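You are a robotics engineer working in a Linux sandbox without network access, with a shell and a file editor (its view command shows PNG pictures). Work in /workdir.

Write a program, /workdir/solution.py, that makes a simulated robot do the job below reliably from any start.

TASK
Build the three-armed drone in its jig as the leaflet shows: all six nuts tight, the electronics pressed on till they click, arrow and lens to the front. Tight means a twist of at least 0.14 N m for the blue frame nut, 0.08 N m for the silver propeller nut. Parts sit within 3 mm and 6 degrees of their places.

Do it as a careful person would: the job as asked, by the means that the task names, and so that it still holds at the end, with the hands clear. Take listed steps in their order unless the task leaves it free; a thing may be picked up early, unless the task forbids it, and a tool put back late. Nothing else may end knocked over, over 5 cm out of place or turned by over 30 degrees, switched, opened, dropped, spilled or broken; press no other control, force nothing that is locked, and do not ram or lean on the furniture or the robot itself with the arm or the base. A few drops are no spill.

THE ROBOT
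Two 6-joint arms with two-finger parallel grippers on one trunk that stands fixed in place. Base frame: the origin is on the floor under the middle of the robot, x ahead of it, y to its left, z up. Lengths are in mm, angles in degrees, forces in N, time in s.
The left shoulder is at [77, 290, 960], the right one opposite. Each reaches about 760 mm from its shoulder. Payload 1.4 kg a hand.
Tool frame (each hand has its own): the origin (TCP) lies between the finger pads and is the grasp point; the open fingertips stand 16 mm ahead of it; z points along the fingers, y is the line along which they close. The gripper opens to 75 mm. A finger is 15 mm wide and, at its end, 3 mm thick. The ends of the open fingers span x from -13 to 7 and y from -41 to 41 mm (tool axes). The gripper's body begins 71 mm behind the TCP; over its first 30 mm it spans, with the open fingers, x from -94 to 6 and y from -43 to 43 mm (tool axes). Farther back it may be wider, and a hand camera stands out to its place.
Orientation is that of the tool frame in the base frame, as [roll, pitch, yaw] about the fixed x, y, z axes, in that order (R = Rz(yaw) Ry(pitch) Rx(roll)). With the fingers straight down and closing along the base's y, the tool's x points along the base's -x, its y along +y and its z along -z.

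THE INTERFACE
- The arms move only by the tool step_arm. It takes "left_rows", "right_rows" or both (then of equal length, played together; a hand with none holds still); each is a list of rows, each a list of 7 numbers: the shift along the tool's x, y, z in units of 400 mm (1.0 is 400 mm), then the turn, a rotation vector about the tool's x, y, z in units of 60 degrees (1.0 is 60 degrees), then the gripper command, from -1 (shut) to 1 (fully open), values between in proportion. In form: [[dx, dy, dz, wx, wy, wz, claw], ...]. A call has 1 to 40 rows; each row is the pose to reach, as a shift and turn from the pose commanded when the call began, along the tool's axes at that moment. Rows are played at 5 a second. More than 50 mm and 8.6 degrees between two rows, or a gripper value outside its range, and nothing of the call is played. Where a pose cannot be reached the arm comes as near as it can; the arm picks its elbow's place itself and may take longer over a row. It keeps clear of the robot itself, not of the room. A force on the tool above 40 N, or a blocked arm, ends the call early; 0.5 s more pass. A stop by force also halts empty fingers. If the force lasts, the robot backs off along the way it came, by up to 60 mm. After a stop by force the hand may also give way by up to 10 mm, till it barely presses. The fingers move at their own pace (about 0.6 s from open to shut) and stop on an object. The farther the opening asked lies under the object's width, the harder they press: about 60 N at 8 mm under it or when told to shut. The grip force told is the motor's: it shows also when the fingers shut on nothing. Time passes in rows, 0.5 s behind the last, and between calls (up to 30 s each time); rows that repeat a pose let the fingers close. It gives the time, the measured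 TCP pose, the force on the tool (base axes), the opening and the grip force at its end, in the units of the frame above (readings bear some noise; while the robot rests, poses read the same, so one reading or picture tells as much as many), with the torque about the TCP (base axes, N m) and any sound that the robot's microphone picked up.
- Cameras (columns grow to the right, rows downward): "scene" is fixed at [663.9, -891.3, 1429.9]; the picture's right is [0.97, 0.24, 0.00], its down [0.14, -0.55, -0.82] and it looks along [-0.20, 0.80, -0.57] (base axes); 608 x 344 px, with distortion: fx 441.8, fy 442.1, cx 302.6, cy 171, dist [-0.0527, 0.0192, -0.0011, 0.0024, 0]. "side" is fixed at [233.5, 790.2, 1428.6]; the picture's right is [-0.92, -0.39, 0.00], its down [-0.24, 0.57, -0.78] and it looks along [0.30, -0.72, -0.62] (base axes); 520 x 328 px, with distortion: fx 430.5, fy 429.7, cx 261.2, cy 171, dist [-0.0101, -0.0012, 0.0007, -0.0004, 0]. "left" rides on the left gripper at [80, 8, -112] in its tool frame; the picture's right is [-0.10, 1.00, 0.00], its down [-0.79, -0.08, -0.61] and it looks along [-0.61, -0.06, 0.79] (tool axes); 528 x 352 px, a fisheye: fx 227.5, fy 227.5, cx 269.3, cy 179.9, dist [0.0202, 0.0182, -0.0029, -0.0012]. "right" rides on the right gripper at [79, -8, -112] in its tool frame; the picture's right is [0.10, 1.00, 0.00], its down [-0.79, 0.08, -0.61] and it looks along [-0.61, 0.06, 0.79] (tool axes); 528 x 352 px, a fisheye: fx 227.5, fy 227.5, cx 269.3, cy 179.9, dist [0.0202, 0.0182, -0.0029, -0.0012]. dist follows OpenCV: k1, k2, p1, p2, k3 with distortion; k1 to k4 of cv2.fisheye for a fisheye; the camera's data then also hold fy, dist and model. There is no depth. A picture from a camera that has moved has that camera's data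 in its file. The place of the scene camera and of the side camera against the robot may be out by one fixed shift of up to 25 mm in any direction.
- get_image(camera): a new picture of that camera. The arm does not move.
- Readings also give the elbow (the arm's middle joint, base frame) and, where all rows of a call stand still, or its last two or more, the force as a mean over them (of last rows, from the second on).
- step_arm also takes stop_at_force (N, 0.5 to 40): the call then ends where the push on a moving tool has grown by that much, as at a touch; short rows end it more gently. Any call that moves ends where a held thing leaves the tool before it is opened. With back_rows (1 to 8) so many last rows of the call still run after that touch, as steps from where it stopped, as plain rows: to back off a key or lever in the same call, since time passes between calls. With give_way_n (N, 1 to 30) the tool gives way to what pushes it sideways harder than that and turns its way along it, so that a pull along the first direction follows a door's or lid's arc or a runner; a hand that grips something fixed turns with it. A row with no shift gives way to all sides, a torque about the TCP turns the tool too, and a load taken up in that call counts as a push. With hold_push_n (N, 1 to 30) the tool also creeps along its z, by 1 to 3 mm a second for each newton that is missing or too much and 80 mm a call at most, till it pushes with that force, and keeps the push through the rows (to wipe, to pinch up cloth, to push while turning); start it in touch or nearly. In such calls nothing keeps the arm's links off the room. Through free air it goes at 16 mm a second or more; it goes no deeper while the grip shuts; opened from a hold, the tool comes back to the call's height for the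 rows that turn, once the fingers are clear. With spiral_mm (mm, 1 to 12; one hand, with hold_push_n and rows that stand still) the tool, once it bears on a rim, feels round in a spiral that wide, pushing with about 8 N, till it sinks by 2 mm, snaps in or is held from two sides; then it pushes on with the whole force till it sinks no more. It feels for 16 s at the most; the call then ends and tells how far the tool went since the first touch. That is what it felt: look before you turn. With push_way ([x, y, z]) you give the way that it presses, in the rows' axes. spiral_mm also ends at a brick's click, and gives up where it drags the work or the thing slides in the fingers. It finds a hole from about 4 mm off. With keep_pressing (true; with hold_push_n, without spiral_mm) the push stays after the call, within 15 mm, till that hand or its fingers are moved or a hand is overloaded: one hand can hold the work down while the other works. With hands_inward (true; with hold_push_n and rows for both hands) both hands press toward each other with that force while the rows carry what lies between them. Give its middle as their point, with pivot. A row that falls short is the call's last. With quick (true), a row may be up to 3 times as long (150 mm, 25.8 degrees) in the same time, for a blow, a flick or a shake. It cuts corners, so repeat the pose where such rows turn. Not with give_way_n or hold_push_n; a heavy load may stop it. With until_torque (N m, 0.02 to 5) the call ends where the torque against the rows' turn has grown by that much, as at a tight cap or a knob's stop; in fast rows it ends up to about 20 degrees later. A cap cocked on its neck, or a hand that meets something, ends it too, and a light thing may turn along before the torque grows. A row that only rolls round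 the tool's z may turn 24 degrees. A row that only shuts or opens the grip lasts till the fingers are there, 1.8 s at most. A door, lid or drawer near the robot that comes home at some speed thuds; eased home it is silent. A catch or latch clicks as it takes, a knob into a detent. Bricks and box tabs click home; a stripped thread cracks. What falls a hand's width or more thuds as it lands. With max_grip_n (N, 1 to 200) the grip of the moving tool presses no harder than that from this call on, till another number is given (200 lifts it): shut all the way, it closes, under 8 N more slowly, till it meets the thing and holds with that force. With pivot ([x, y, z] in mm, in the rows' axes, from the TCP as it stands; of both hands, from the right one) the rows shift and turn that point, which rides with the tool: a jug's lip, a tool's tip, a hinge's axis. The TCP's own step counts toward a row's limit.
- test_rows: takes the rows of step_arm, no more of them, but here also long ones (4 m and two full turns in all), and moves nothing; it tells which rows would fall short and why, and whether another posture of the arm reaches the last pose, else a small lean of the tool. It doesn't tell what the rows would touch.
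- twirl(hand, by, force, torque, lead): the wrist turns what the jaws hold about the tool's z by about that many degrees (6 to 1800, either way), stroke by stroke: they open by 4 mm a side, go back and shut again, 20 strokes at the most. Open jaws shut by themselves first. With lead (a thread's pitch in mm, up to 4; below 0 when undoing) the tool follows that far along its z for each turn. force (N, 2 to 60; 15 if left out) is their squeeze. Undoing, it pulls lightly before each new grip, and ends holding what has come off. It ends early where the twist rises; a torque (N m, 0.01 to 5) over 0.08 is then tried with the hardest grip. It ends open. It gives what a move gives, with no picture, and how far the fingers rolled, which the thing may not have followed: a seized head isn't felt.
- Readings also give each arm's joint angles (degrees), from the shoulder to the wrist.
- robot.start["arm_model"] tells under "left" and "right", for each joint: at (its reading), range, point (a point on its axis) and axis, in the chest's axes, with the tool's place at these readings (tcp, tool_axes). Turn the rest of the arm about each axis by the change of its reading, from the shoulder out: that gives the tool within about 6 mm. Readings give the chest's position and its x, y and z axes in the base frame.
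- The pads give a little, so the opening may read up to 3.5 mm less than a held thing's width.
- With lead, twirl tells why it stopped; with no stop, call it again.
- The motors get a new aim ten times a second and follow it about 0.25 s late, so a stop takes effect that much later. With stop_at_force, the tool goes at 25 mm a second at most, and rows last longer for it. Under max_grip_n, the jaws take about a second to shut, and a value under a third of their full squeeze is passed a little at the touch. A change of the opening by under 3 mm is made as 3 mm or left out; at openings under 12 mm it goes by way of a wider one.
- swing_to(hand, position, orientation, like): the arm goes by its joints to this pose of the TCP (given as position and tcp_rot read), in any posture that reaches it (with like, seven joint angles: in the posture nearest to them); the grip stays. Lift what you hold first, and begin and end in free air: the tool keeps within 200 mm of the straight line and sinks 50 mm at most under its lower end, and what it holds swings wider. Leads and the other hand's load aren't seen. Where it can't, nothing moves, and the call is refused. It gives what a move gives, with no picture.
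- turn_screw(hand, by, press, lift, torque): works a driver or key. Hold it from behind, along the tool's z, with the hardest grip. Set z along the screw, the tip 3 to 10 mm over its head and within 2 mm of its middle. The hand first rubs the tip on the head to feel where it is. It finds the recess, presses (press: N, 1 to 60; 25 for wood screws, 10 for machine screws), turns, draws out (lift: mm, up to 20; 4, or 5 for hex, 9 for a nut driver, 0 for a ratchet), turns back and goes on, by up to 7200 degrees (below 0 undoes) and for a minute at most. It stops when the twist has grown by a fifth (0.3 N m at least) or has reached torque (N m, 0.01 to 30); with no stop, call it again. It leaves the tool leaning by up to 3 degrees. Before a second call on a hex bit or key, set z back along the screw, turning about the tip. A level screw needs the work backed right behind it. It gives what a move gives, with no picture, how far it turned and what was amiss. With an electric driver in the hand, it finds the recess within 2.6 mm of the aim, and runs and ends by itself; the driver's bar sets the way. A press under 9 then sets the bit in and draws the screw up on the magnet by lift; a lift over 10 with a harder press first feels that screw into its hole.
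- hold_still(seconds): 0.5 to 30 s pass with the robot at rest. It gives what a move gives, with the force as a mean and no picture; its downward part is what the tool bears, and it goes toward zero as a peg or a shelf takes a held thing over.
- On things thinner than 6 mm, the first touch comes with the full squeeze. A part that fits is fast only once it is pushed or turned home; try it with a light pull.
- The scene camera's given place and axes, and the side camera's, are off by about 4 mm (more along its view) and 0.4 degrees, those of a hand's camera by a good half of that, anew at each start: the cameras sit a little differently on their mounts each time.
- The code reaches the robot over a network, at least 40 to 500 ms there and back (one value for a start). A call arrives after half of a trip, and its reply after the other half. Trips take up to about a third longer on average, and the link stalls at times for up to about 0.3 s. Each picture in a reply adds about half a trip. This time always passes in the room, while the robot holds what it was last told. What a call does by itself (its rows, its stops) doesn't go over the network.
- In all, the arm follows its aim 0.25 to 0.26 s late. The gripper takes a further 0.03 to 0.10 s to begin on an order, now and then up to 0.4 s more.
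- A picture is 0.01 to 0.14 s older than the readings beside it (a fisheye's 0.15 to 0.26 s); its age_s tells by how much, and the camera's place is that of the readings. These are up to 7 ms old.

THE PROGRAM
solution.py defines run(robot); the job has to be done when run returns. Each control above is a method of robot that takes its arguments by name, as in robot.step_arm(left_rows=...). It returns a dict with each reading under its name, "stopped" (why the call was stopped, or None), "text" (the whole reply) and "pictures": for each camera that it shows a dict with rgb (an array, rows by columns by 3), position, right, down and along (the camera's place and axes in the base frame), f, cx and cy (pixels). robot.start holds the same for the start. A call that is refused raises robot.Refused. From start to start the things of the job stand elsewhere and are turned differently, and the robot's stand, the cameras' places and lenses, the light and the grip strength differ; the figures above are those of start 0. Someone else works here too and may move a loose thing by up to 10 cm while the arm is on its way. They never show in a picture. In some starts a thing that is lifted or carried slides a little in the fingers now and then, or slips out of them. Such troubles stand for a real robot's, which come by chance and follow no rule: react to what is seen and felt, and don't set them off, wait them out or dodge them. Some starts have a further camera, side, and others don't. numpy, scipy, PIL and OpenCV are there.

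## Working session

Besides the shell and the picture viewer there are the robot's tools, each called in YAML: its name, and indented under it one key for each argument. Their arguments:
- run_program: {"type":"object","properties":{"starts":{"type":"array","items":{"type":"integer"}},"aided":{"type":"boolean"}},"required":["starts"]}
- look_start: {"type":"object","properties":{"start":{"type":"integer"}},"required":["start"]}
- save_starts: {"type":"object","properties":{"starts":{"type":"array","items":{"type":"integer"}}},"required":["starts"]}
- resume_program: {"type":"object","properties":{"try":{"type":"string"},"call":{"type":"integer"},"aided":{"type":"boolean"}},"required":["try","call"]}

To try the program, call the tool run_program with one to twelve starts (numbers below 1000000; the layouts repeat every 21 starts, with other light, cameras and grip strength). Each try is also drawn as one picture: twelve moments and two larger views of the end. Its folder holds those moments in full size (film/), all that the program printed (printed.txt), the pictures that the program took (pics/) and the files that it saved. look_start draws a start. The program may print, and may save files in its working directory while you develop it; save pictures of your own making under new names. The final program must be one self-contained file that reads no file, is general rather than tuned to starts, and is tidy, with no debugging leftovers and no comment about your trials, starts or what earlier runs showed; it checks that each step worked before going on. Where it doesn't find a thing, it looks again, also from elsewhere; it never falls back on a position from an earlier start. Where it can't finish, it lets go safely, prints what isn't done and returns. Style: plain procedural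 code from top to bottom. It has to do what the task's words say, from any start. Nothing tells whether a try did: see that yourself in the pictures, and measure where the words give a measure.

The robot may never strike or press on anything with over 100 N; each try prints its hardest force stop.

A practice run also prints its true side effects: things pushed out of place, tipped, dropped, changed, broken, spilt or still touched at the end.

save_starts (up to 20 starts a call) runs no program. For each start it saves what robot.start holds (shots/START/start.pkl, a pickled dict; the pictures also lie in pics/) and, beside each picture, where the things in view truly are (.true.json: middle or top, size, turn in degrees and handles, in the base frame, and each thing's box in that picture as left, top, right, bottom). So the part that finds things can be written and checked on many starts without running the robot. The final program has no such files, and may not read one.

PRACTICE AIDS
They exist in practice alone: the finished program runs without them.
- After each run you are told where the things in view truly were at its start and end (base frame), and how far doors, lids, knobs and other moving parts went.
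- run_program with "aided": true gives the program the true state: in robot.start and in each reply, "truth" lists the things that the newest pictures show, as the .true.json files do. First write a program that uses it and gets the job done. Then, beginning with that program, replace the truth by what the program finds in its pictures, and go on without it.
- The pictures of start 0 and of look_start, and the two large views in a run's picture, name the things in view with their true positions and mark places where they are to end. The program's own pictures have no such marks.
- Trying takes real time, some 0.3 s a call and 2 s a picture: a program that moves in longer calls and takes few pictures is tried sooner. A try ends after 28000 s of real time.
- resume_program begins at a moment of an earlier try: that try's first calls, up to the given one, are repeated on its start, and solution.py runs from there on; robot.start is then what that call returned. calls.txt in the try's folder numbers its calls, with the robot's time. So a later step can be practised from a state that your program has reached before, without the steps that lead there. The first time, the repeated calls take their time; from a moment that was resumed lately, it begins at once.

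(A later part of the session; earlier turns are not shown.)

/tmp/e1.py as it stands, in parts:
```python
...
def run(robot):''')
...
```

```bash
cd /workdir; grep -n "SETBACK\|GONE\|  found\|^PLAN\|^take" runs/055_start165/log.txt | cut -c1-200 | tail -70
```

```text
252:SETBACK the fingers did not close on the arm 257 
255:  found arm 0.62 0.91 [382.7  454.8  743.07] 82.67 0.65
256:PLAN arm left -6.53 True (0, 0, -20, 2.5) [393.27 350.11]
258:take arm left (0, 0, -20, 2.5) 0.85 [ 0.02  0.18  0.63  0.06 -0.22 -0.09] [382.71 454.98 743.7 ]
294:PLAN arm left 3.4 True (0, 0, 10, 5.5) [455.53 287.69]
296:take arm left (0, 0, 10, 5.5) 0.72 [-0.64  1.06  0.2  -0.16 -0.63  0.89] [433.33 102.1  742.27]
335:PLAN arm left 3.4 True (0, 0, 10, 5.5) [469.87 363.53]
337:take arm left (0, 0, 10, 5.5) 0.77 [ 0.53  0.56 -0.08  0.21 -0.37 -0.09] [419.35 160.64 742.15]
375:PLAN plate left -7.71 False (5, 165, -10, 7.5) [496.48  92.11]
377:take plate left (5, 165, -10, 7.5) 0.83 [-1.88 -0.09 -0.41  0.28 -0.12  0.25] [115.22 512.93 745.03]
379:GONE frame nut [246.13 357.72 742.1 ]
380:SETBACK something near the plate has been moved 360 
383:  found plate 0.9 0.82 [115.99 513.26 745.27] -119.25 0.92
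385:  found frame nut 0.45 1.0 [245.58 356.69 742.04] 0.54 0.14
386:PLAN plate left -7.85 False (5, 165, -10, 7.5) [496.48  92.11]
388:take plate left (5, 165, -10, 7.5) 0.82 [-0.18 -0.26 -0.01 -0.4  -0.05 -0.  ] [115.82 513.01 745.26]
390:GONE frame nut [245.58 356.69 742.04]
391:SETBACK something near the plate has been moved 366 
394:  found plate 0.89 0.83 [116.58 513.43 745.24] -119.35 1.17
404:  found frame nut 0.86 0.83 [245.87 356.77 742.05] 0.25 0.18
407:PLAN plate left -7.88 False (5, 165, -10, 7.5) [496.48  92.11]
409:take plate left (5, 165, -10, 7.5) 0.82 [-1.45 -0.61 -0.23 -0.39  0.11  0.3 ] [115.12 512.82 745.01]
411:GONE frame nut [245.87 356.77 742.05]
412:SETBACK something near the plate has been moved 376 
415:  found plate 0.9 0.83 [115.93 513.44 745.36] -119.35 0.65
423:  found frame nut 0.87 0.8 [246.02 356.63 742.04] -1.08 0.16
425:PLAN plate left -7.71 False (5, 165, -10, 7.5) [496.48  92.11]
427:take plate left (5, 165, -10, 7.5) 0.83 [-0.79 -0.42 -0.17 -0.14  0.14  0.25] [115.15 513.02 745.19]
429:GONE frame nut [246.02 356.63 742.04]
430:SETBACK something near the plate has been moved 386 
433:  found plate 0.89 0.83 [115.7  513.61 745.28] -119.33 0.39
435:  found frame nut 0.43 1.0 [245.47 356.76 742.03] -0.08 0.14
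436:PLAN plate left -7.57 False (5, 165, -10, 7.5) [496.48  92.11]
438:take plate left (5, 165, -10, 7.5) 0.81 [ 0.26 -0.83 -0.23 -0.04  0.3   0.13] [115.96 512.78 745.05]
440:GONE frame nut [245.47 356.76 742.03]
441:SETBACK something near the plate has been moved 392 
444:  found plate 0.89 0.84 [115.75 512.99 745.32] -119.31 0.22
447:  found frame nut 0.7 0.38 [ 34.37 434.68 742.02] 145.99 0.05
455:  found frame nut 0.87 0.8 [245.88 356.71 742.09] 1.35 0.15
458:PLAN plate left -7.65 False (5, 165, -10, 7.5) [496.48  92.11]
460:take plate left (5, 165, -10, 7.5) 0.83 [-0.85 -0.03 -0.29  0.45  0.51  0.24] [114.9  512.96 745.03]
462:GONE frame nut [245.88 356.71 742.09]
463:SETBACK something near the plate has been moved 402 
466:  found plate 0.89 0.83 [115.6  513.03 745.42] -119.24 0.72
469:  found frame nut 0.69 0.39 [ 34.63 434.41 741.99] 179.43 0.05
477:  found frame nut 0.87 0.8 [245.91 356.77 742.04] -0.6 0.18
480:PLAN plate left -7.81 False (5, 165, -10, 7.5) [496.48  92.11]
482:take plate left (5, 165, -10, 7.5) 0.83 [-0.43  0.21 -0.3  -0.09  0.09  0.11] [115.17 513.24 745.11]
484:GONE frame nut [245.91 356.77 742.04]
485:SETBACK something near the plate has been moved 412 
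488:  found plate 0.89 0.84 [115.61 513.49 745.68] -119.29 0.38
492:  found frame nut, tipped by (0, 90, 0) 0.69 0.52 [ 30.88 433.91 742.01] -95.3 0.15
499:  found frame nut 0.9 0.78 [245.82 356.93 742.17] -34.35 0.16
506:PLAN plate left -7.6 False (5, 165, -10, 7.5) [496.48  92.11]
508:take plate left (5, 165, -10, 7.5) 0.81 [-0.37 -0.46 -0.93 -0.03  0.08  0.23] [115.24 513.03 744.75]
510:GONE frame nut [245.82 356.93 742.17]
511:SETBACK something near the plate has been moved 422 
514:  found plate 0.9 0.83 [115.73 513.49 745.26] -119.31 0.81
516:  found frame nut 0.52 1.0 [245.74 356.74 742.15] 148.11 0.1
518:PLAN plate left -7.72 False (5, 165, -10, 7.5) [496.48  92.11]
520:take plate left (5, 165, -10, 7.5) 0.84 [ 0.26 -0.53 -0.32 -0.39  0.01  0.11] [115.99 512.96 744.94]
522:GONE frame nut [245.74 356.74 742.15]
523:SETBACK something near the plate has been moved 428 
526:  found plate 0.88 0.83 [115.59 513.2  745.34] -119.29 0.27
529:  found frame nut 0.72 0.37 [-29.24 435.32 741.84] -92.66 0.05
538:  found frame nut 0.87 0.76 [245.55 357.03 742.07] -0.44 0.21
547:PLAN plate left -7.58 False (5, 165, -10, 7.5) [496.48  92.11]
549:take plate left (5, 165, -10, 7.5) 0.85 [-0.42 -0.21 -0.77  0.26  0.17  0.16] [115.17 512.99 744.57]
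551:GONE frame nut [245.55 357.03 742.07]
552:SETBACK something near the plate has been moved 438 
```

```bash
cd /workdir; sed -n 715,1000p runs/055_start46/log.txt | grep -v "sight\|drone\|held\|depth\|  miss " | cut -c1-190
```

```text
  found camera 0.63 0.99 [ 351.8  -116.75  741.99] 117.74 0.98
PLAN camera right 3.4 True (0, 0, 10, 5.5) [397.87 -68.53]
take camera right (0, 0, 10, 5.5) 0.83 [-0.12 -0.22  0.5   0.61  0.25  2.9 ] [ 351.68 -116.97  742.49]
   TRUTH nose camera [-118.81  -45.74    9.  ] [19.0, 26.0, 21.0] 30.19 {'tilt': 0, 'foot_top_z': [742.0, 763.0]}
  width 18.0 [-0.75 -0.45 -0.63 -0.03  0.2   0.79]
  corner [np.float64(3.8), np.float64(5.0), np.float64(5.0), np.float64(5.0)] [ 0.98 -1.02  0.  ]
  watch [309.43  42.89 774.05] [ 0.37  0.46  1.63 -0.32 -0.09 -0.2 ]
  misfit 621 [-0.12 -2.36 -8.82 -0.01 -0.05 -0.22] F [ 0.2 -0.3  0.3] lag [0.81 1.57 3.67] at [-76.94  10.76  55.87]
  misfit 624 [ 0.28  0.6  -8.2   0.06 -0.14  0.1 ] F [ 0.1 -0.5  0.2] lag [0.17 0.98 3.31] at [-77.36   7.87  55.24]
  misfit 629 [ 0.72  0.17  0.59 -0.21  0.15  0.54] F [-0.5 -0.9  4.4] lag [2.97 6.87 8.65] at [-75.9    6.23  44.46]
  hold left 0 32.5 9.15
  holding lag [ 18.57 -18.01  36.52  -6.02  -5.05  -1.92] F [-1.5  1.1  8.3] T [-0.07 -0.16 -0.04] w 21.7
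  press 5 [-0.3   0.19 -0.11  0.19  0.09  0.14] [-0.1  0.8  5.7]
  press 8 [-0.39 -0.   -0.46  0.01  0.3   0.21] [-0.6  0.1  7.8]
  press 11 [-0.59  0.   -0.84  0.01  0.2   0.1 ] [ 1.1 -0.4 10.7]
HEARD 638 1435.6 ['heard: snap']
  press 14 [-1.3  -0.19 -1.91  0.    0.1   0.1 ] [ 1.   0.5 12. ]
  unloaded [-0.6   0.49 -0.9   0.3   0.08  0.06] [-0.3  0.1  1.9]
CHECK camera 0.59 [ 0.09 -0.37 -0.16  0.07  1.23 -0.94]
   TRUTH nose camera [-78.98   6.39  54.  ] [19.0, 26.0, 21.0] -90.81 {'tilt': 0, 'foot_top_z': [786.0, 807.0]}
DUMP seat10 645 t 1444.8
PLAN receiver left -13.48 False (0, 180, 54, 2.5) [413.25  39.5 ]
take receiver left (0, 180, 54, 2.5) 0.83 [ 2.04 -0.89 -1.5  -1.26  0.46  2.  ] [700.88   4.38 740.55]
   TRUTH motor arm [97.04 -0.02 52.  ] [128.0, 27.0, 44.0] 1.19 {'tilt': 0, 'foot_top_z': [773.0, 817.0]}
  width 16.7 [-1.33  0.52  1.93  1.01  0.3   0.87]
  put down [ 2.18 -1.56  0.63 -0.16 -1.31  0.38] [-0.9  1.6  3.4]
     no receiver 1.0 0.74 [412.21  37.55 742.  ] 2.18 0.2
  found receiver 1.0 0.74 [412.21  37.55 742.  ] 2.18 0.2
     no receiver 0.98 0.69 [411.94  37.66 742.05] 6.15 0.28
     no receiver, tipped by (90, 0, 0) 0.98 0.55 [411.46  39.46 742.04] -83.33 0.29
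PLAN receiver right -0.8 True (0, 0, 20, 2.5) [513.15 -61.21]
take receiver right (0, 0, 20, 2.5) 0.83 [ 0.02  0.37  0.14  0.32 -0.   -2.45] [412.23  37.91 742.14]
   TRUTH silver propeller nut [-77.22  76.4    8.  ] [16.0, 16.0, 19.0] -134.81 {'tilt': 0, 'foot_top_z': [742.0, 761.0]}
  width 16.7 [-1.22  0.5   0.33  0.38  0.18 -0.14]
  corner [np.float64(-inf), np.float64(3.3), np.float64(5.0), np.float64(5.0)] [-0.99  1.01  0.01]
  watch [503.58 145.12 849.78] [ 2.71  1.27  0.28 -0.31  0.29 -0.11]
  misfit 680 [ 0.57 -1.42 -8.09 -0.53  0.85 -0.66] F [-0.6  0.4  0.8] lag [-0.7   1.22  2.22] at [39.77 13.9  54.25]
  misfit 683 [  0.98  -0.87 -10.11  -0.02   0.22  -0.16] F [0.  0.2 0.8] lag [-0.91  1.81  3.64] at [39.28 13.46 56.31]
  misfit 686 [ -1.09   0.79 -10.82   0.05   0.19  -0.17] F [ 0.4 -0.1  0.1] lag [-0.74  0.89  5.62] at [41.41 11.74 56.96]
    slid [-0.26  0.08 -0.73  0.02 -0.23 -0.03] 0.59
  misfit 691 [-0.05 -0.01 -2.35 -0.21  0.61  0.18] F [ 0.9 -0.1  2.9] lag [13.4   1.44 16.32] at [37.95 15.04 46.6 ]
  press 5 [ 0.68 -0.71 -0.33 -0.11 -0.39 -0.04] [1.  0.8 4.4]
  press 8 [ 0.39 -1.11 -0.89 -0.29 -0.09  0.  ] [1.5 1.  7.1]
  press 11 [-0.61  0.13 -1.06 -0.3  -0.19  0.2 ] [ 2.6  1.4 10.6]
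  press 14 [-0.7  -0.98 -1.92 -0.48  0.12  0.14] [ 0.6 -0.6 13.1]
  press 17 [-1.19 -1.29 -2.44 -0.48  0.21  0.15] [ 0.9 -0.1 16.9]
  press 20 [-1.98 -1.68 -2.87 -0.56  0.42  0.12] [ 1.2  0.5 19.5]
  press 23 [-3.96 -2.87 -4.51 -0.74  0.72  0.17] [ 0.8  1.  21.7]
  unloaded [ 0.48  0.2   0.18 -0.02 -0.4   0.09] [ 0.1 -0.1  0.9]
  misfit 701 [ 0.04  0.02 -2.33 -0.35  1.    0.09] F [ 0.1 -0.1  0.9] lag [5.72 2.77 7.93] at [37.78 15.22 46.59]
  corner [np.float64(-inf), np.float64(2.0), np.float64(5.0), np.float64(5.0)] [-1.01 -0.99  0.  ]
  watch [536.6  111.38 846.77] [ 0.5   1.63  2.83 -0.21 -0.16 -0.33]
  misfit 706 [ 1.22 -2.84 -7.92 -0.   -0.1  -0.  ] F [ 0.9  0.9 -0.9] lag [-0.58  1.14  2.24] at [38.18 19.52 54.22]
  misfit 709 [-1.62  0.84 -8.24 -0.02  0.2   0.15] F [-0.6 -0.3  0.8] lag [0.74 0.61 2.18] at [41.07 15.85 54.6 ]
  misfit 712 [-0.14 -1.46 -9.16 -0.12  0.03  0.01] F [-0.1  0.2 -0.9] lag [0.62 2.15 3.37] at [39.58 18.14 55.5 ]
    slid [-0.15  0.59 -1.25 -0.06  0.06  0.09] 0.65
  misfit 717 [ 0.07  0.21 -2.07 -0.42 -0.33  0.33] F [2.7 2.  3.5] lag [13.03  9.68 17.92] at [37.67 14.67 46.47]
  press 5 [-0.2   0.   -0.52  0.01  0.1  -0.1 ] [-0.3  0.6  4.6]
  press 8 [-0.6   0.11 -0.82 -0.09  0.1   0.07] [-0.3 -0.2  6.8]
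  press 11 [-0.7  -0.49 -1.32 -0.18  0.11 -0.06] [ 0.  -0.1 10.5]
  press 14 [-1.19 -1.49 -2.26 -0.37  0.31 -0.12] [-2.6  0.4 12.8]
  press 17 [-1.69 -1.29 -2.43 -0.28  0.21  0.01] [ 1.2  0.8 15.4]
  press 20 [-1.58 -1.68 -3.   -0.55  0.52 -0.17] [ 2.5  0.2 18.6]
  press 23 [-3.46 -2.37 -4.14 -0.63  0.81 -0.09] [-0.6 -0.1 21.4]
  unloaded [-0.41  0.92 -0.48  0.01 -0.1  -0.1 ] [-2.5 -1.1  1.4]
    slid [ 0.11 -0.07 -0.9   0.03 -0.02 -0.06] 0.5
  misfit 727 [ 0.4   0.05 -2.5  -0.26 -0.12  0.38] F [-2.5 -1.1  1.4] lag [4.72 3.5  7.29] at [37.28 14.8  46.91]
  corner [np.float64(-inf), np.float64(2.5), np.float64(5.0), np.float64(5.0)] [ 0.99 -1.01 -0.01]
  watch [497.02 112.07 846.93] [-0.17  1.59 -1.91 -0.03  0.33 -0.22]
  misfit 732 [ 1.59 -0.02 -5.56  0.18  0.35  0.19] F [ 0.9  0.4 -0.1] lag [-1.03 -0.38  0.42] at [34.63 16.19 51.93]
  misfit 735 [ -0.16  -1.94 -12.7   -0.03  -0.38  -0.25] F [-0.1 -0.9 -0.1] lag [-0.24  1.58  4.29] at [36.42 18.15 59.04]
  misfit 738 [ 0.69 -0.41 -6.97  0.04 -0.29 -0.09] F [-0.1  0.1  0.4] lag [-0.95  1.81  1.79] at [35.5  16.7  53.48]
  misfit 743 [ 0.05  0.39 -2.1  -0.21 -0.18  0.3 ] F [1.5 1.1 6. ] lag [ 6.74  9.27 16.69] at [38.43 14.   46.52]
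  press 5 [-1.2   0.62 -0.81  0.01  0.1   0.  ] [-1.8 -0.8  4. ]
  press 8 [-0.8  -0.19 -0.62 -0.08  0.1  -0.13] [-0.9 -1.   6.9]
  press 11 [-1.08 -0.9  -1.18 -0.17  0.4  -0.15] [-0.9  0.3  9.7]
  press 14 [-1.48 -1.5  -1.67 -0.17  0.4  -0.15] [ 0.1  0.3 12.9]
  press 17 [-1.77 -1.69 -2.11 -0.35  0.61 -0.21] [ 1.   0.3 15.8]
  press 20 [-2.77 -0.15 -2.33 -0.35  0.71 -0.01] [ 3.7  0.6 18.5]
  press 23 [-3.77 -1.77 -3.29 -0.45  0.61 -0.04] [ 0.2  1.  21.2]
  unloaded [-0.2   0.2   0.48  0.11  0.1  -0.17] [0.9 0.7 1.3]
  misfit 753 [-0.03  0.33 -2.34 -0.19 -0.2   0.45] F [0.9 0.7 1.3] lag [5.06 2.86 8.35] at [38.53 13.95 46.74]
  corner [np.float64(-inf), np.float64(2.8), np.float64(5.0), np.float64(5.0)] [-0.99  1.01  0.01]
  watch [502.96 145.13 849.65] [ 0.63 -1.12  3.01 -0.01 -0.41  0.15]
  misfit 758 [ 1.52 -1.36 -6.99 -0.55  0.14 -0.29] F [-0.3  0.2  0.1] lag [-1.83  0.96  1.86] at [38.43 14.01 53.26]
  misfit 761 [-1.29 -1.33 -9.95 -0.03  0.06 -0.37] F [2.1 1.  0.2] lag [-0.29  1.6   3.58] at [41.27 13.78 56.16]
  misfit 764 [ 0.19 -0.72 -8.46 -0.1   0.17  0.01] F [-0.3 -0.2  0.7] lag [-0.81  2.    2.79] at [39.8  13.15 54.66]
  misfit 769 [ 0.05  0.02 -2.38 -0.52  0.48  0.29] F [ 0.4 -0.8  2.3] lag [13.16  2.99 16.38] at [37.68 14.74 46.75]
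  press 5 [ 0.89 -1.33  0.44 -0.1  -0.19 -0.14] [2.1 0.9 4.3]
  press 8 [ 0.3  -1.62 -0.81 -0.28  0.01 -0.2 ] [0.6 0.6 7. ]
  press 11 [-0.01 -2.02 -1.28 -0.29 -0.09 -0.2 ] [-0.2  0.2 10.8]
  press 14 [-0.39 -2.01 -1.82 -0.38  0.11 -0.13] [ 0.1  0.6 13.8]
  press 17 [-0.09 -3.24 -1.94 -0.37  0.21 -0.32] [ 2.   1.2 16.1]
  press 20 [-1.38 -3.31 -2.68 -0.65  0.42 -0.31] [-0.4 -0.3 17.4]
  press 23 [-3.06 -4.3  -4.05 -0.83  0.82 -0.26] [ 1.3  0.7 21.3]
  unloaded [ 0.88 -1.33  0.06 -0.1  -0.29 -0.24] [-0.1  0.7  2.3]
  misfit 779 [ 0.09  0.11 -1.97 -0.55  0.65  0.47] F [-0.1  0.7  2.3] lag [6.22 1.35 7.84] at [37.72 14.55 46.31]
CHECK receiver 0.49 [-0.72  0.83 -0.54  0.89 -0.62 -0.67]
CHECK receiver 0.48 [-0.94  1.17 -1.01  0.59 -0.32 -0.28]
TOP PRESS right
  press 5 [-0.81  0.11 -0.67 -0.   -0.1  -0.  ] [1.  0.8 3.5]
  press 8 [-1.09 -0.08 -1.54 -0.17  0.21 -0.06] [-2.4 -0.7  7.2]
  press 11 [-1.39 -0.06 -1.65 -0.36  0.22  0.07] [0.4 0.3 9.5]
  press 14 [-1.49 -1.09 -1.93 -0.27  0.22  0.  ] [ 0.3  1.1 12.1]
  press 17 [-2.7  -1.17 -2.72 -0.36  0.22 -0.03] [ 0.   0.  15.4]
  press 20 [-2.78 -1.46 -3.2  -0.62  0.54 -0.02] [ 0.3  0.7 19.2]
  press 23 [-4.46 -1.94 -4.45 -0.79  0.85  0.02] [ 0.   0.  20.3]
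  press 26 [-5.56 -3.23 -5.77 -1.07  0.96 -0.08] [-0.1  1.  23.6]
  press 29 [-5.65 -3.34 -6.68 -1.07  1.06  0.03] [ 0.4 -0.1 26.9]
  press 32 [ -7.45  -4.23 -11.46  -1.33   1.47   0.04] [ 1.   0.3 27.8]
HEARD 801 1701.5 ['stops so far: 1', 'stopped in row 1 (right hand): the arm was blocked (hand on something outside); the commanded pose is now the measured one']
HEARD 802 1702.3 ['stops so far: 1']
HEARD 803 1703.1 ['stops so far: 1']
  unloaded [ 3.11  1.99  0.71  0.11 -1.2  -0.06] [-0.4  0.5 -0.4]
HEARD 804 1705.3 ['stops so far: 1']
CHECK receiver 0.59 [-0.27 -0.2  -1.86  0.44 -0.27  0.17]
TOP PRESS right
HEARD 807 1707.5 ['stops so far: 1']
HEARD 808 1710.3 ['stops so far: 1']
HEARD 810 1714.3 ['stops so far: 1']
HEARD 811 1715.7 ['stops so far: 1']
  press 5 [-0.4   0.21 -0.6  -0.   -0.    0.1 ] [ 0.3 -0.4  5.4]
HEARD 812 1717.1 ['stops so far: 1']
  press 8 [-0.9   0.32 -1.12 -0.09  0.11  0.07] [0.7 0.1 7.2]
HEARD 813 1718.5 ['stops so far: 1']
  press 11 [-1.59 -0.39 -2.03 -0.08  0.2   0.07] [-0.7 -0.8 10.2]
HEARD 814 1719.9 ['stops so far: 1']
  press 14 [-1.59 -0.68 -2.56 -0.26  0.32  0.01] [ 0.1  0.7 13.1]
HEARD 815 1721.3 ['stops so far: 1']
  press 17 [-2.3  -0.47 -2.83 -0.27  0.22  0.1 ] [ 1.1  1.  16.5]
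HEARD 816 1722.7 ['stops so far: 1']
  press 20 [-3.19 -0.35 -3.36 -0.35  0.42  0.08] [-0.5  0.3 18.2]
HEARD 817 1724.1 ['stops so far: 1']
  press 23 [-3.18 -2.18 -4.18 -0.44  0.52  0.05] [-0.3  0.4 21.1]
HEARD 818 1725.5 ['stops so far: 1']
  press 26 [-5.17 -2.96 -5.93 -0.7   0.84 -0.04] [ 0.2  0.9 24. ]
HEARD 819 1726.9 ['stops so far: 1']
  press 29 [-5.05 -3.36 -6.4  -0.87  1.15 -0.  ] [ 1.6  0.1 27.4]
HEARD 820 1728.3 ['stops so far: 1']
  press 32 [ -7.34  -3.74 -11.69  -1.13   1.66   0.12] [-0.5  0.7 28.4]
HEARD 821 1729.1 ['stops so far: 2', 'stopped in row 1 (right hand): the arm was blocked (hand on something outside); the commanded pose is now the measured one']
HEARD 822 1729.9 ['stops so far: 2']
HEARD 823 1730.7 ['stops so far: 2']
  unloaded [ 3.53  1.68  0.97  0.22 -1.   -0.12] [-1.1  0.   1. ]
HEARD 824 1732.9 ['stops so far: 2']
CHECK camera 0 [0. 0. 0. 0. 0. 0.]
   TRUTH nose camera [-79.98   6.39  54.  ] [19.0, 26.0, 21.0] -90.81 {'tilt': 0, 'foot_top_z': [786.0, 807.0]}
HEARD 827 1738.1 ['stops so far: 2']
CHECK camera 0.89 [ 0.03  1.04 -3.27 -0.58  0.64 -0.7 ]
   TRUTH nose camera [-79.98   6.39  54.  ] [19.0, 26.0, 21.0] -90.81 {'tilt': 0, 'foot_top_z': [786.0, 807.0]}
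HEARD 829 1743.0 ['stops so far: 2']
CHECK camera 0.89 [ 0.03  1.04 -3.27 -0.58  0.64 -0.7 ]
   TRUTH nose camera [-79.98   6.39  54.  ] [19.0, 26.0, 21.0] -90.81 {'tilt': 0, 'foot_top_z': [786.0, 807.0]}
HEARD 831 1746.3 ['stops so far: 2']
CHECK camera 0.89 [ 0.03  1.04 -3.27 -0.58  0.64 -0.7 ]
   TRUTH nose camera [-79.98   6.39  54.  ] [19.0, 26.0, 21.0] -90.81 {'tilt': 0, 'foot_top_z': [786.0, 807.0]}
SETBACK the camera has come off 832 
PLAN camera right 3.4 True (0, 0, 10, 5.5) [397.92 -69.65]
HEARD 833 1749.4 ['stops so far: 2']
take camera right (0, 0, 10, 5.5) 0.65 [-4.19  1.08  1.8   0.29 -0.22  1.11] [393.44 -69.5  792.35]
```

```bash
cd /workdir; cat dev/pv.py; grep -n "" runs/055_start165/calls.txt | sed -n 356,362p | cut -c1-150; ls runs/055_start165/pics | sed -n 1,400p | tail -70 | head -20
```

```text
# usage: pv.py run firstcall lastcall [crop]  -> /tmp/pv.png : the program's pictures between two calls
import sys,glob,re,cv2,numpy as np
run='/workdir/runs/'+sys.argv[1]; a,b=int(sys.argv[2]),int(sys.argv[3]); crop=len(sys.argv)>4
calls=[int(re.match(r'\s*(\d+)',l).group(1)) for l in open(run+'/calls.txt') if 'get_image' in l]
pics=sorted(glob.glob(run+'/pics/*.png'),key=lambda p:int(re.match(r'\d+',p.split('/')[-1]).group()))
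pics=pics[len(pics)-len(calls):] if len(pics)>=len(calls) else pics; calls=calls[len(calls)-len(pics):]
ims=[]
for c,p in zip(calls,pics):
    if a<=c<=b:
        im=cv2.imread(p)
        if crop: im=cv2.resize(im[100:270,170:370],None,fx=2,fy=2,interpolation=cv2.INTER_CUBIC)
        cv2.putText(im,str(c),(3,16),0,0.6,(0,255,255),2); ims.append(im)
if len(ims)>12: ims=[ims[int(i)] for i in np.linspace(0,len(ims)-1,12)]
cols=4 if crop else 3; H=max(i.shape[0] for i in ims);W=max(i.shape[1] for i in ims); cols=min(cols,len(ims))
out=np.zeros(((len(ims)+cols-1)//cols*H,cols*W,3),np.uint8)
for k,i in enumerate(ims): out[k//cols*H:k//cols*H+i.shape[0],k%cols*W:k%cols*W+i.shape[1]]=i
cv2.imwrite('/tmp/pv.png',out); print(len(ims))
356:356 823.7 s get_image
357:357 824.0 s get_image
358:358 834.5 s step_arm
359:359 838.6 s step_arm
360:360 838.9 s get_image
361:361 840.7 s step_arm
362:362 843.0 s step_arm
395_left.json
395_left.png
396_right.json
396_right.png
400_left.json
400_left.png
401_right.json
401_right.png
404_left.json
404_left.png
409_left.json
409_left.png
411_left.json
411_left.png
415_left.json
415_left.png
417_left.json
417_left.png
419_left.json
419_left.png
```

```bash
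cd /workdir; python dev/pv.py 055_start46 645 702; cp /tmp/pv.png /tmp/pv1.png; python dev/pv.py 055_start165 360 360; cp /tmp/pv.png /tmp/pv2.png
```

```text
12
1
```

View /tmp/pv1.png

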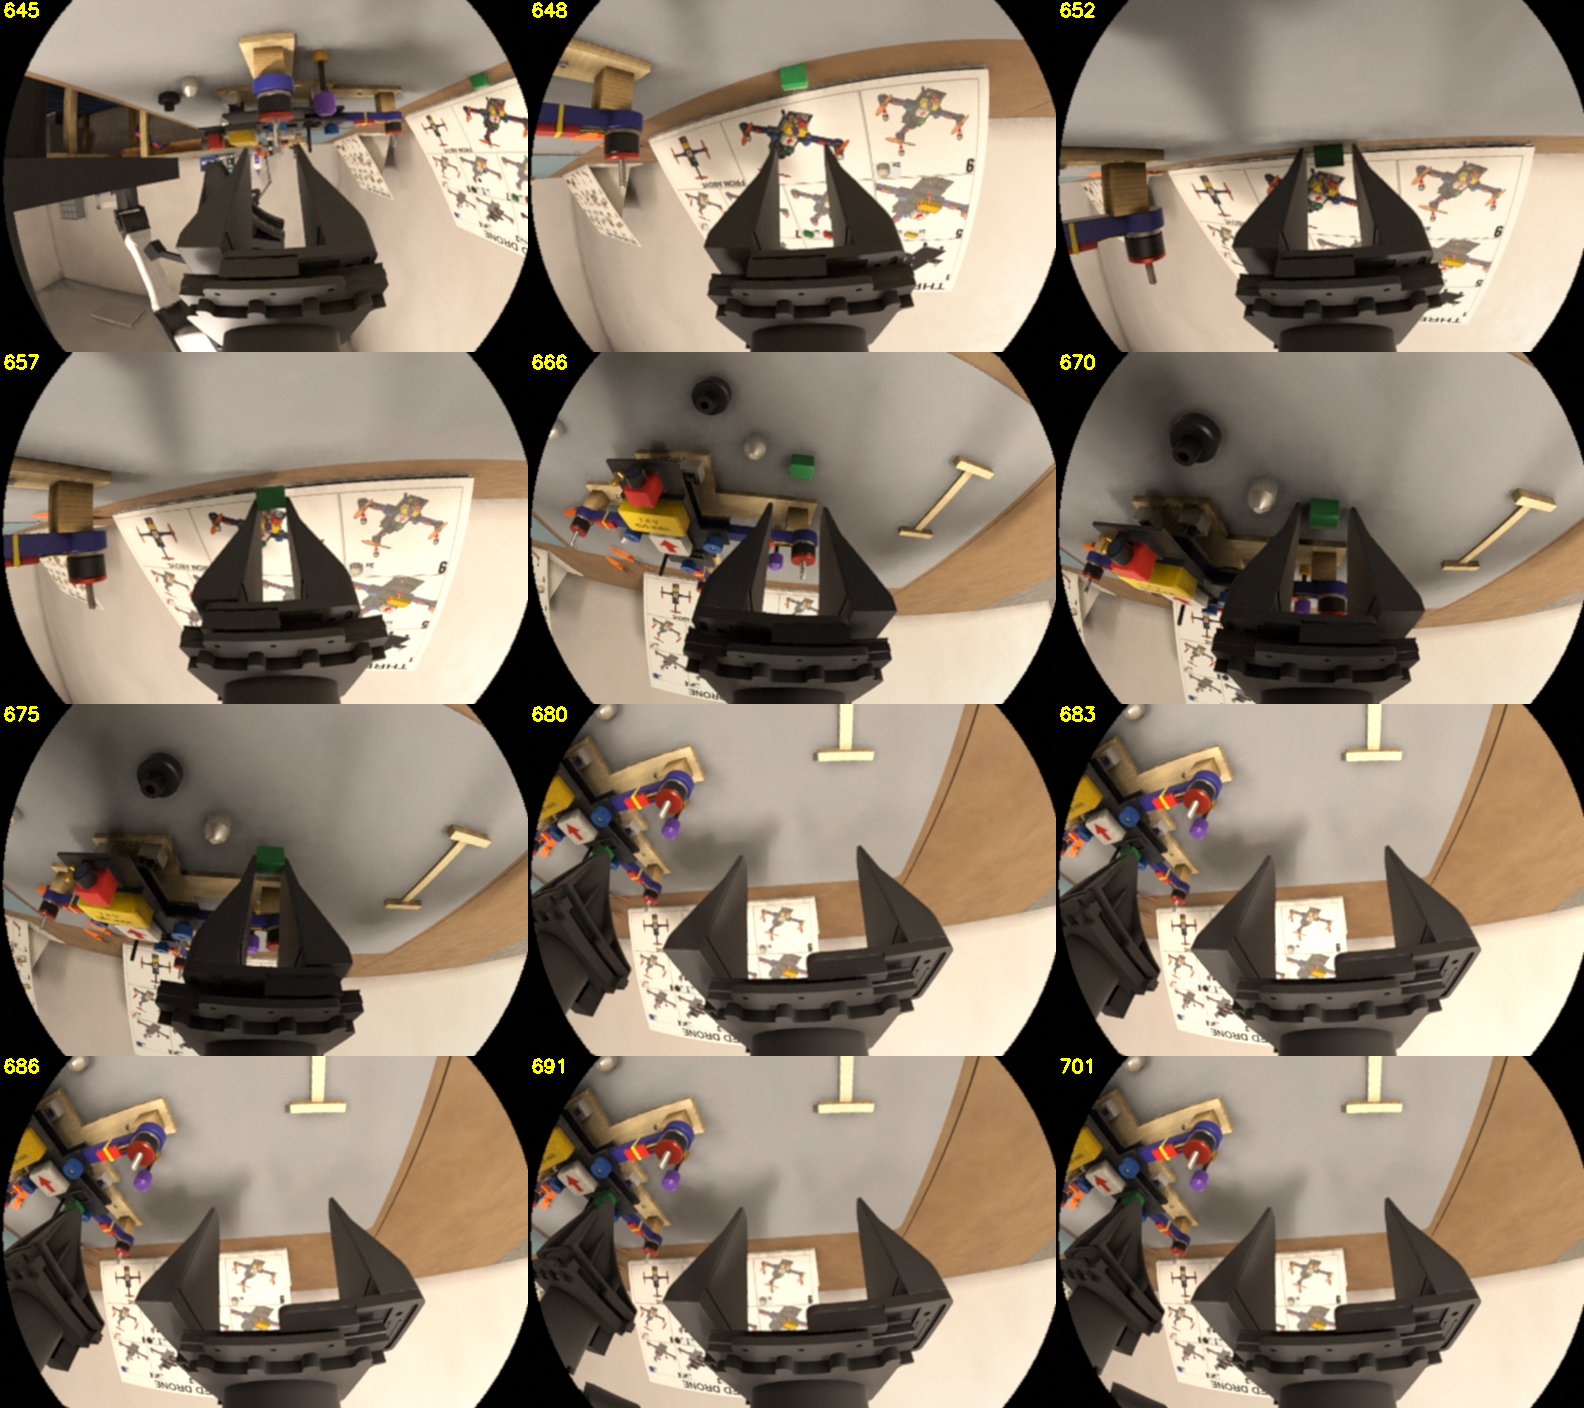

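View /tmp/pv2.png

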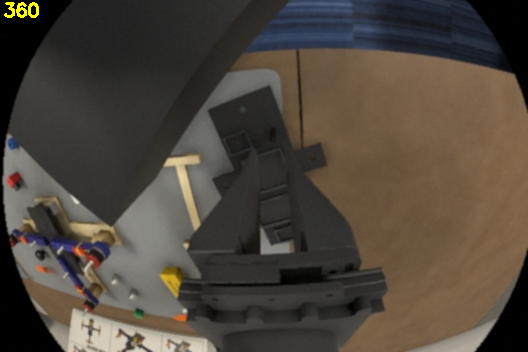

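```bash
cd /workdir; grep -n "DUMP seat10\|DUMP held10\|DUMP seat11\|PLAN receiver" runs/055_start*/log.txt | cut -c1-130; sed -n 1000,1200p runs/055_start46/log.txt | grep -v "sight\|drone\|held\|depth\|  miss \|stops so far: .'\]\|press [0-9]" | cut -c1-190
```

```text
runs/055_start164/log.txt:791:DUMP seat10 784 t 2017.8
runs/055_start164/log.txt:792:PLAN receiver left -1.76 True (0, 0, 28, 2.5) [563.85  89.42]
runs/055_start164/log.txt:803:PLAN receiver left -1.76 True (0, 180, 28, 2.5) [563.87  89.73]
runs/055_start164/log.txt:812:DUMP held10 804 t 2061.7
runs/055_start164/log.txt:841:DUMP seat11 827 t 2100.8
runs/055_start42/log.txt:1041:DUMP seat10 868 t 1939.8
runs/055_start42/log.txt:1042:PLAN receiver left -4.32 False (1, 90, 52, 7.5) [414.27 139.78]
runs/055_start42/log.txt:1057:PLAN receiver left -0.8 True (0, 0, 20, 2.5) [513.47  40.22]
runs/055_start42/log.txt:1067:DUMP held10 903 t 2012.5
runs/055_start42/log.txt:1099:DUMP seat11 928 t 2052.8
runs/055_start43/log.txt:736:DUMP seat10 656 t 1479.4
runs/055_start43/log.txt:737:PLAN receiver right -4.19 True (0, 180, 48, 2.5) [514.63  39.76]
runs/055_start43/log.txt:747:DUMP held10 668 t 1501.7
runs/055_start43/log.txt:812:DUMP seat11 711 t 1572.6
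runs/055_start44/log.txt:741:DUMP seat10 652 t 1469.9
runs/055_start44/log.txt:742:PLAN receiver left -0.8 True (0, 180, 20, 2.5) [514.94  40.1 ]
runs/055_start44/log.txt:752:DUMP held10 666 t 1493.7
runs/055_start44/log.txt:781:DUMP seat11 689 t 1531.3
runs/055_start46/log.txt:755:DUMP seat10 645 t 1444.8
runs/055_start46/log.txt:756:PLAN receiver left -13.48 False (0, 180, 54, 2.5) [413.25  39.5 ]
runs/055_start46/log.txt:771:PLAN receiver right -0.8 True (0, 0, 20, 2.5) [513.15 -61.21]
runs/055_start46/log.txt:780:DUMP held10 675 t 1510.6
runs/055_start47/log.txt:706:DUMP seat10 669 t 1793.0
runs/055_start47/log.txt:707:PLAN receiver left -1.69 True (0, 180, 20, 2.5) [514.23  39.58]
runs/055_start47/log.txt:718:DUMP held10 683 t 1825.3
runs/055_start47/log.txt:750:DUMP seat11 708 t 1876.0
runs/055_start54/log.txt:640:DUMP seat10 582 t 1666.8
runs/055_start54/log.txt:641:PLAN receiver left -0.8 True (0, 180, 20, 2.5) [513.94  39.69]
runs/055_start54/log.txt:652:DUMP held10 598 t 1704.1
runs/055_start54/log.txt:679:DUMP seat11 620 t 1753.2
runs/055_start55/log.txt:653:DUMP seat10 603 t 1351.5
runs/055_start55/log.txt:654:PLAN receiver left -3.14 True (0, 180, 37, 2.5) [513.88 -61.47]
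runs/055_start55/log.txt:664:DUMP held10 617 t 1376.8
runs/055_start55/log.txt:697:DUMP seat11 642 t 1420.4
runs/055_start56/log.txt:723:DUMP seat10 674 t 1705.9
runs/055_start56/log.txt:724:PLAN receiver left -3.21 True (1, 270, 28, 2.5) [515.22  38.8 ]
runs/055_start56/log.txt:733:DUMP held10 686 t 1733.1
runs/055_start56/log.txt:760:DUMP seat11 708 t 1779.8
runs/055_start72/log.txt:713:DUMP seat10 681 t 1564.3
runs/055_start72/log.txt:714:PLAN receiver left -1.76 True (0, 180, 28, 2.5) [513.57 -10.62]
runs/055_start72/log.txt:723:DUMP held10 693 t 1587.1
runs/055_start72/log.txt:756:DUMP seat11 718 t 1632.3
runs/055_start92/log.txt:1022:DUMP seat10 618 t 1364.4
runs/055_start92/log.txt:1023:PLAN receiver left 0.4 True (0, 180, 10, 2.5) [405.39 108.22]
runs/055_start92/log.txt:1039:DUMP held10 630 t 1389.7
runs/055_start92/log.txt:1082:DUMP seat11 653 t 1430.4
take camera right (0, 0, 10, 5.5) 0.65 [-4.19  1.08  1.8   0.29 -0.22  1.11] [393.44 -69.5  792.35]
   TRUTH nose camera [-79.98   6.39  54.  ] [19.0, 26.0, 21.0] -90.81 {'tilt': 0, 'foot_top_z': [786.0, 807.0]}
  width 18.0 [-1.7  -0.66 -0.17  0.2  -0.26  0.18]
  corner [np.float64(3.5), np.float64(5.0), np.float64(5.0), np.float64(5.0)] [ 0.99 -1.01 -0.  ]
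  watch [309.61  41.64 774.03] [-1.73  0.59  1.95 -0.28  0.05 -0.13]
OUTLIER [ -3.62   2.64 -12.2   -4.02  -3.13   0.53]
  misfit 848 [ 3.82  1.92 -1.24  4.85  3.4   0.08] F [-1.3 -0.1  2.4] lag [-1.62 -3.04  7.2 ] at [-81.07   4.79  47.84]
OUTLIER [ -7.06   5.84 -19.3   -6.45  -4.51   0.75]
  misfit 851 [ 4.48  1.65 -2.27  3.69  2.04  0.02] F [-0.6  0.7  3.2] lag [-3.45 -5.44  8.73] at [-81.51   5.52  49.15]
OUTLIER [ -9.     5.66 -23.96  -7.18  -5.77   1.3 ]
  misfit 854 [ 4.63  1.89 -1.99  2.59  1.42 -0.13] F [-1.7  0.   3.7] lag [-5.29 -6.67  9.29] at [-81.68   4.08  48.89]
OUTLIER [-0.87  6.21 -9.4  -0.39  1.8  -0.7 ]
  misfit 859 [ 5.24 -0.55 -2.77 -4.05 -7.07  0.38] F [0.9 2.2 2.9] lag [-0.98  5.41  3.35] at [-81.16   6.06  47.33]
  corner [np.float64(2.9), np.float64(4.9), np.float64(5.0), np.float64(5.0)] [-1. -1. -0.]
ADRIFT right [-12.48  -6.87 -11.85  -1.17   3.65   0.43]
  then [-12.78  -6.07 -11.85  -1.17   3.65   0.43]
  watch [351.6   96.68 847.08] [-0.19 -1.79 -1.85 -0.08  0.53  0.5 ]
  misfit 865 [ 8.89  1.78  0.52  0.4  -1.88 -0.06] F [ 1.   0.1 -2.8] lag [-9.86 -2.42 -4.27] at [-83.22   5.3   46.05]
  misfit 868 [ 4.07  1.46 -6.77  0.06 -0.54  0.11] F [-0.8 -0.7 -2.9] lag [-13.29  -3.75  -6.4 ] at [-78.4    5.63  53.33]
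OUTLIER [ 1.1   1.41 -8.09 -3.56  9.43 -0.47]
  misfit 871 [ 4.46  0.96  1.6   3.74 -9.95  0.58] F [ 0.4 -0.3 -3.7] lag [-13.64  -4.17  -7.5 ] at [-79.11   5.97  44.41]
OUTLIER [ 8.36 14.47  0.99  0.99  3.48  0.43]
OUTLIER [10.41 14.67  9.41  1.26  3.74  0.5 ]
  misfit 876 [ 1.97 -0.07  2.45 -1.13 -0.78  0.6 ] F [ 0.1 -0.1  2.1] lag [ 1.91 -0.55  7.75] at [-78.37   3.84  41.59]
  hold left 0 48.49 12.35
OUTLIER [ 8.71 13.4  -1.4   2.02  2.15  1.8 ]
OUTLIER [ 6.63 17.43 -0.67  1.9   4.05  1.63]
  misfit 883 [ 0.03  0.19  5.6  -1.68  1.13  0.05] F [ 0.4 -1.9  2.7] lag [ 2.11 -0.95  7.75] at [-76.49   3.2   38.8 ]
OUTLIER [ 3.88 16.27 -0.57  0.   -0.04  1.42]
CHECK camera 0.52 [ 2.57  0.81 -0.04  0.18  0.57  2.06]
   TRUTH nose camera [-85.92 -12.63  54.  ] [19.0, 26.0, 21.0] -90.81 {'tilt': 0, 'foot_top_z': [786.0, 807.0]}
OUTLIER [ 3.84 17.52  1.59  0.44  0.66  0.51]
CHECK receiver 0.57 [-0.48  0.45  0.46 -0.74 -4.07 -0.03]
TOP PRESS right
  unloaded [ -7.13  -3.75 -10.5   -0.94   1.74   0.18] [-0.8 -0.6 -0.3]
OUTLIER [ 2.59 19.82  0.16 -0.04 -0.25  1.75]
CHECK receiver 0.51 [-0.56 -2.09 -0.91  0.71 -0.02  0.09]
TOP PRESS right
  unloaded [-3.53 -2.38 -7.17 -0.58  1.42  0.1 ] [-2.3 -0.6 -1. ]
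OUTLIER [ 2.61 20.17 -0.4  -0.17 -0.34  1.93]
CHECK camera 0 [0. 0. 0. 0. 0. 0.]
   TRUTH nose camera [-85.91 -13.63  54.  ] [19.0, 26.0, 21.0] -90.81 {'tilt': 0, 'foot_top_z': [786.0, 807.0]}
CHECK camera 0.12 [-0.36 -0.43 -0.02  0.   -0.59  0.33]
   TRUTH nose camera [-85.91 -13.63  54.  ] [19.0, 26.0, 21.0] -90.81 {'tilt': 0, 'foot_top_z': [786.0, 807.0]}
CHECK camera 0.12 [-0.36 -0.43 -0.02  0.   -0.59  0.33]
   TRUTH nose camera [-85.91 -13.63  54.  ] [19.0, 26.0, 21.0] -90.81 {'tilt': 0, 'foot_top_z': [786.0, 807.0]}
CHECK camera 0.12 [-0.36 -0.43 -0.02  0.   -0.59  0.33]
   TRUTH nose camera [-85.91 -13.63  54.  ] [19.0, 26.0, 21.0] -90.81 {'tilt': 0, 'foot_top_z': [786.0, 807.0]}
SETBACK the camera has come off 932 
```

```bash
cd /workdir; cat > /tmp/z1.py <<'EOF'
import cv2,glob,numpy as np,re
def crops(run,a,b):
    out=[]
    for p in sorted(glob.glob(f'runs/{run}/pics/*.png'),key=lambda p:int(re.match(r'\d+',p.split('/')[-1]).group())):
        n=int(re.match(r'\d+',p.split('/')[-1]).group())
        if a<=n<=b:
            im=cv2.imread(p); hsv=cv2.cvtColor(im,cv2.COLOR_BGR2HSV)
            m=((hsv[...,0]>50)&(hsv[...,0]<85)&(hsv[...,1]>90)&(hsv[...,2]>20)).astype(np.uint8)
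            k,l,st,c=cv2.connectedComponentsWithStats(m)
            if k<2: continue
            j=1+st[1:,4].argmax()
            if st[j,4]<120: continue
            x,y=c[j]; cr=cv2.getRectSubPix(im,(56,56),(x,y)); cr=cv2.resize(cr,None,fx=4.5,fy=4.5,interpolation=cv2.INTER_CUBIC)
            cr=np.uint8(255*(cr/255.)**0.65)
            cv2.putText(cr,run[4:]+' '+p.split('/')[-1][:-4],(3,16),0,0.5,(0,255,255),1); out.append(cr)
    return out
A=crops('055_start46',646,702)[:18]; B=crops('055_start42',868,928)[:12]
ims=A+[A[0]*0]*(-len(A)%6)+B; ims+=[A[0]*0]*(-len(ims)%6)
cv2.imwrite('/tmp/pv.png',np.vstack([np.hstack(ims[i:i+6]) for i in range(0,len(ims),6)]))
EOF
python /tmp/z1.py
```

```text
(no output)
```

View /tmp/pv.png

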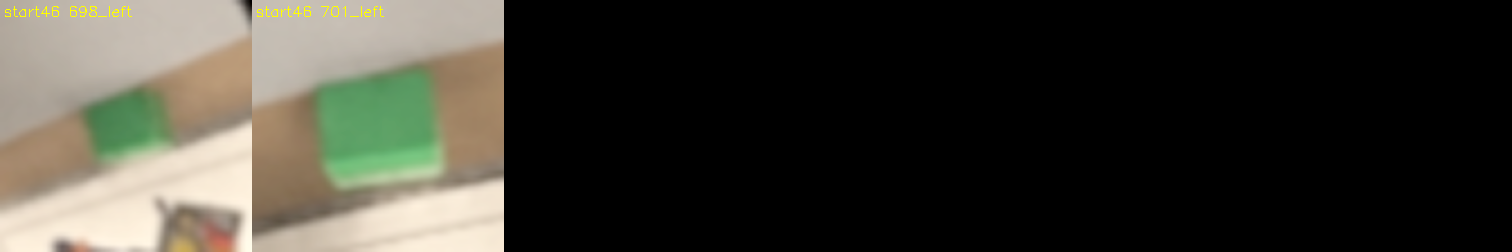

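```bash
cd /workdir; cat > /tmp/z1.py <<'EOF'
import cv2,glob,numpy as np,re,sys
def crops(run,a,b):
    out=[]
    calls=[int(re.match(r'\s*(\d+)',l).group(1)) for l in open(f'runs/{run}/calls.txt') if 'get_image' in l]
    pics=sorted(glob.glob(f'runs/{run}/pics/*.png'),key=lambda p:int(re.match(r'\d+',p.split('/')[-1]).group()))
    pics=pics[len(pics)-len(calls):] if len(pics)>=len(calls) else pics; calls=calls[len(calls)-len(pics):]
    for n,p in zip(calls,pics):
        if a<=n<=b:
            im=cv2.imread(p); hsv=cv2.cvtColor(im,cv2.COLOR_BGR2HSV)
            m=((hsv[...,0]>50)&(hsv[...,0]<85)&(hsv[...,1]>90)&(hsv[...,2]>20)).astype(np.uint8)
            k,l,st,c=cv2.connectedComponentsWithStats(m)
            if k<2: continue
            j=1+st[1:,4].argmax()
            if st[j,4]<200: continue
            x,y=c[j]; cr=cv2.getRectSubPix(im,(56,56),(x,y)); cr=cv2.resize(cr,None,fx=4.5,fy=4.5,interpolation=cv2.INTER_CUBIC)
            cr=np.uint8(255*(cr/255.)**0.65)
            cv2.putText(cr,run[4:]+' '+str(n)+p.split('_')[-1][:-4],(3,16),0,0.5,(0,0,255),1); out.append(cr)
    return out
A=crops('055_start46',646,702)[:18]; B=crops('055_start42',868,928)[:12]
ims=A+[A[0]*0]*(-len(A)%6)+B; ims+=[A[0]*0]*(-len(ims)%6)
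cv2.imwrite('/tmp/pv.png',np.vstack([np.hstack(ims[i:i+6]) for i in range(0,len(ims),6)]))
EOF
python /tmp/z1.py; grep -n "found receiver" runs/055_start46/log.txt
```

```text
76:  found receiver 0.68 0.76 [702.47   3.22 742.04] 173.05 0.24
188:  found receiver 0.84 0.82 [698.85   5.27 742.06] 160.81 0.64
768:  found receiver 1.0 0.74 [412.21  37.55 742.  ] 2.18 0.2
```

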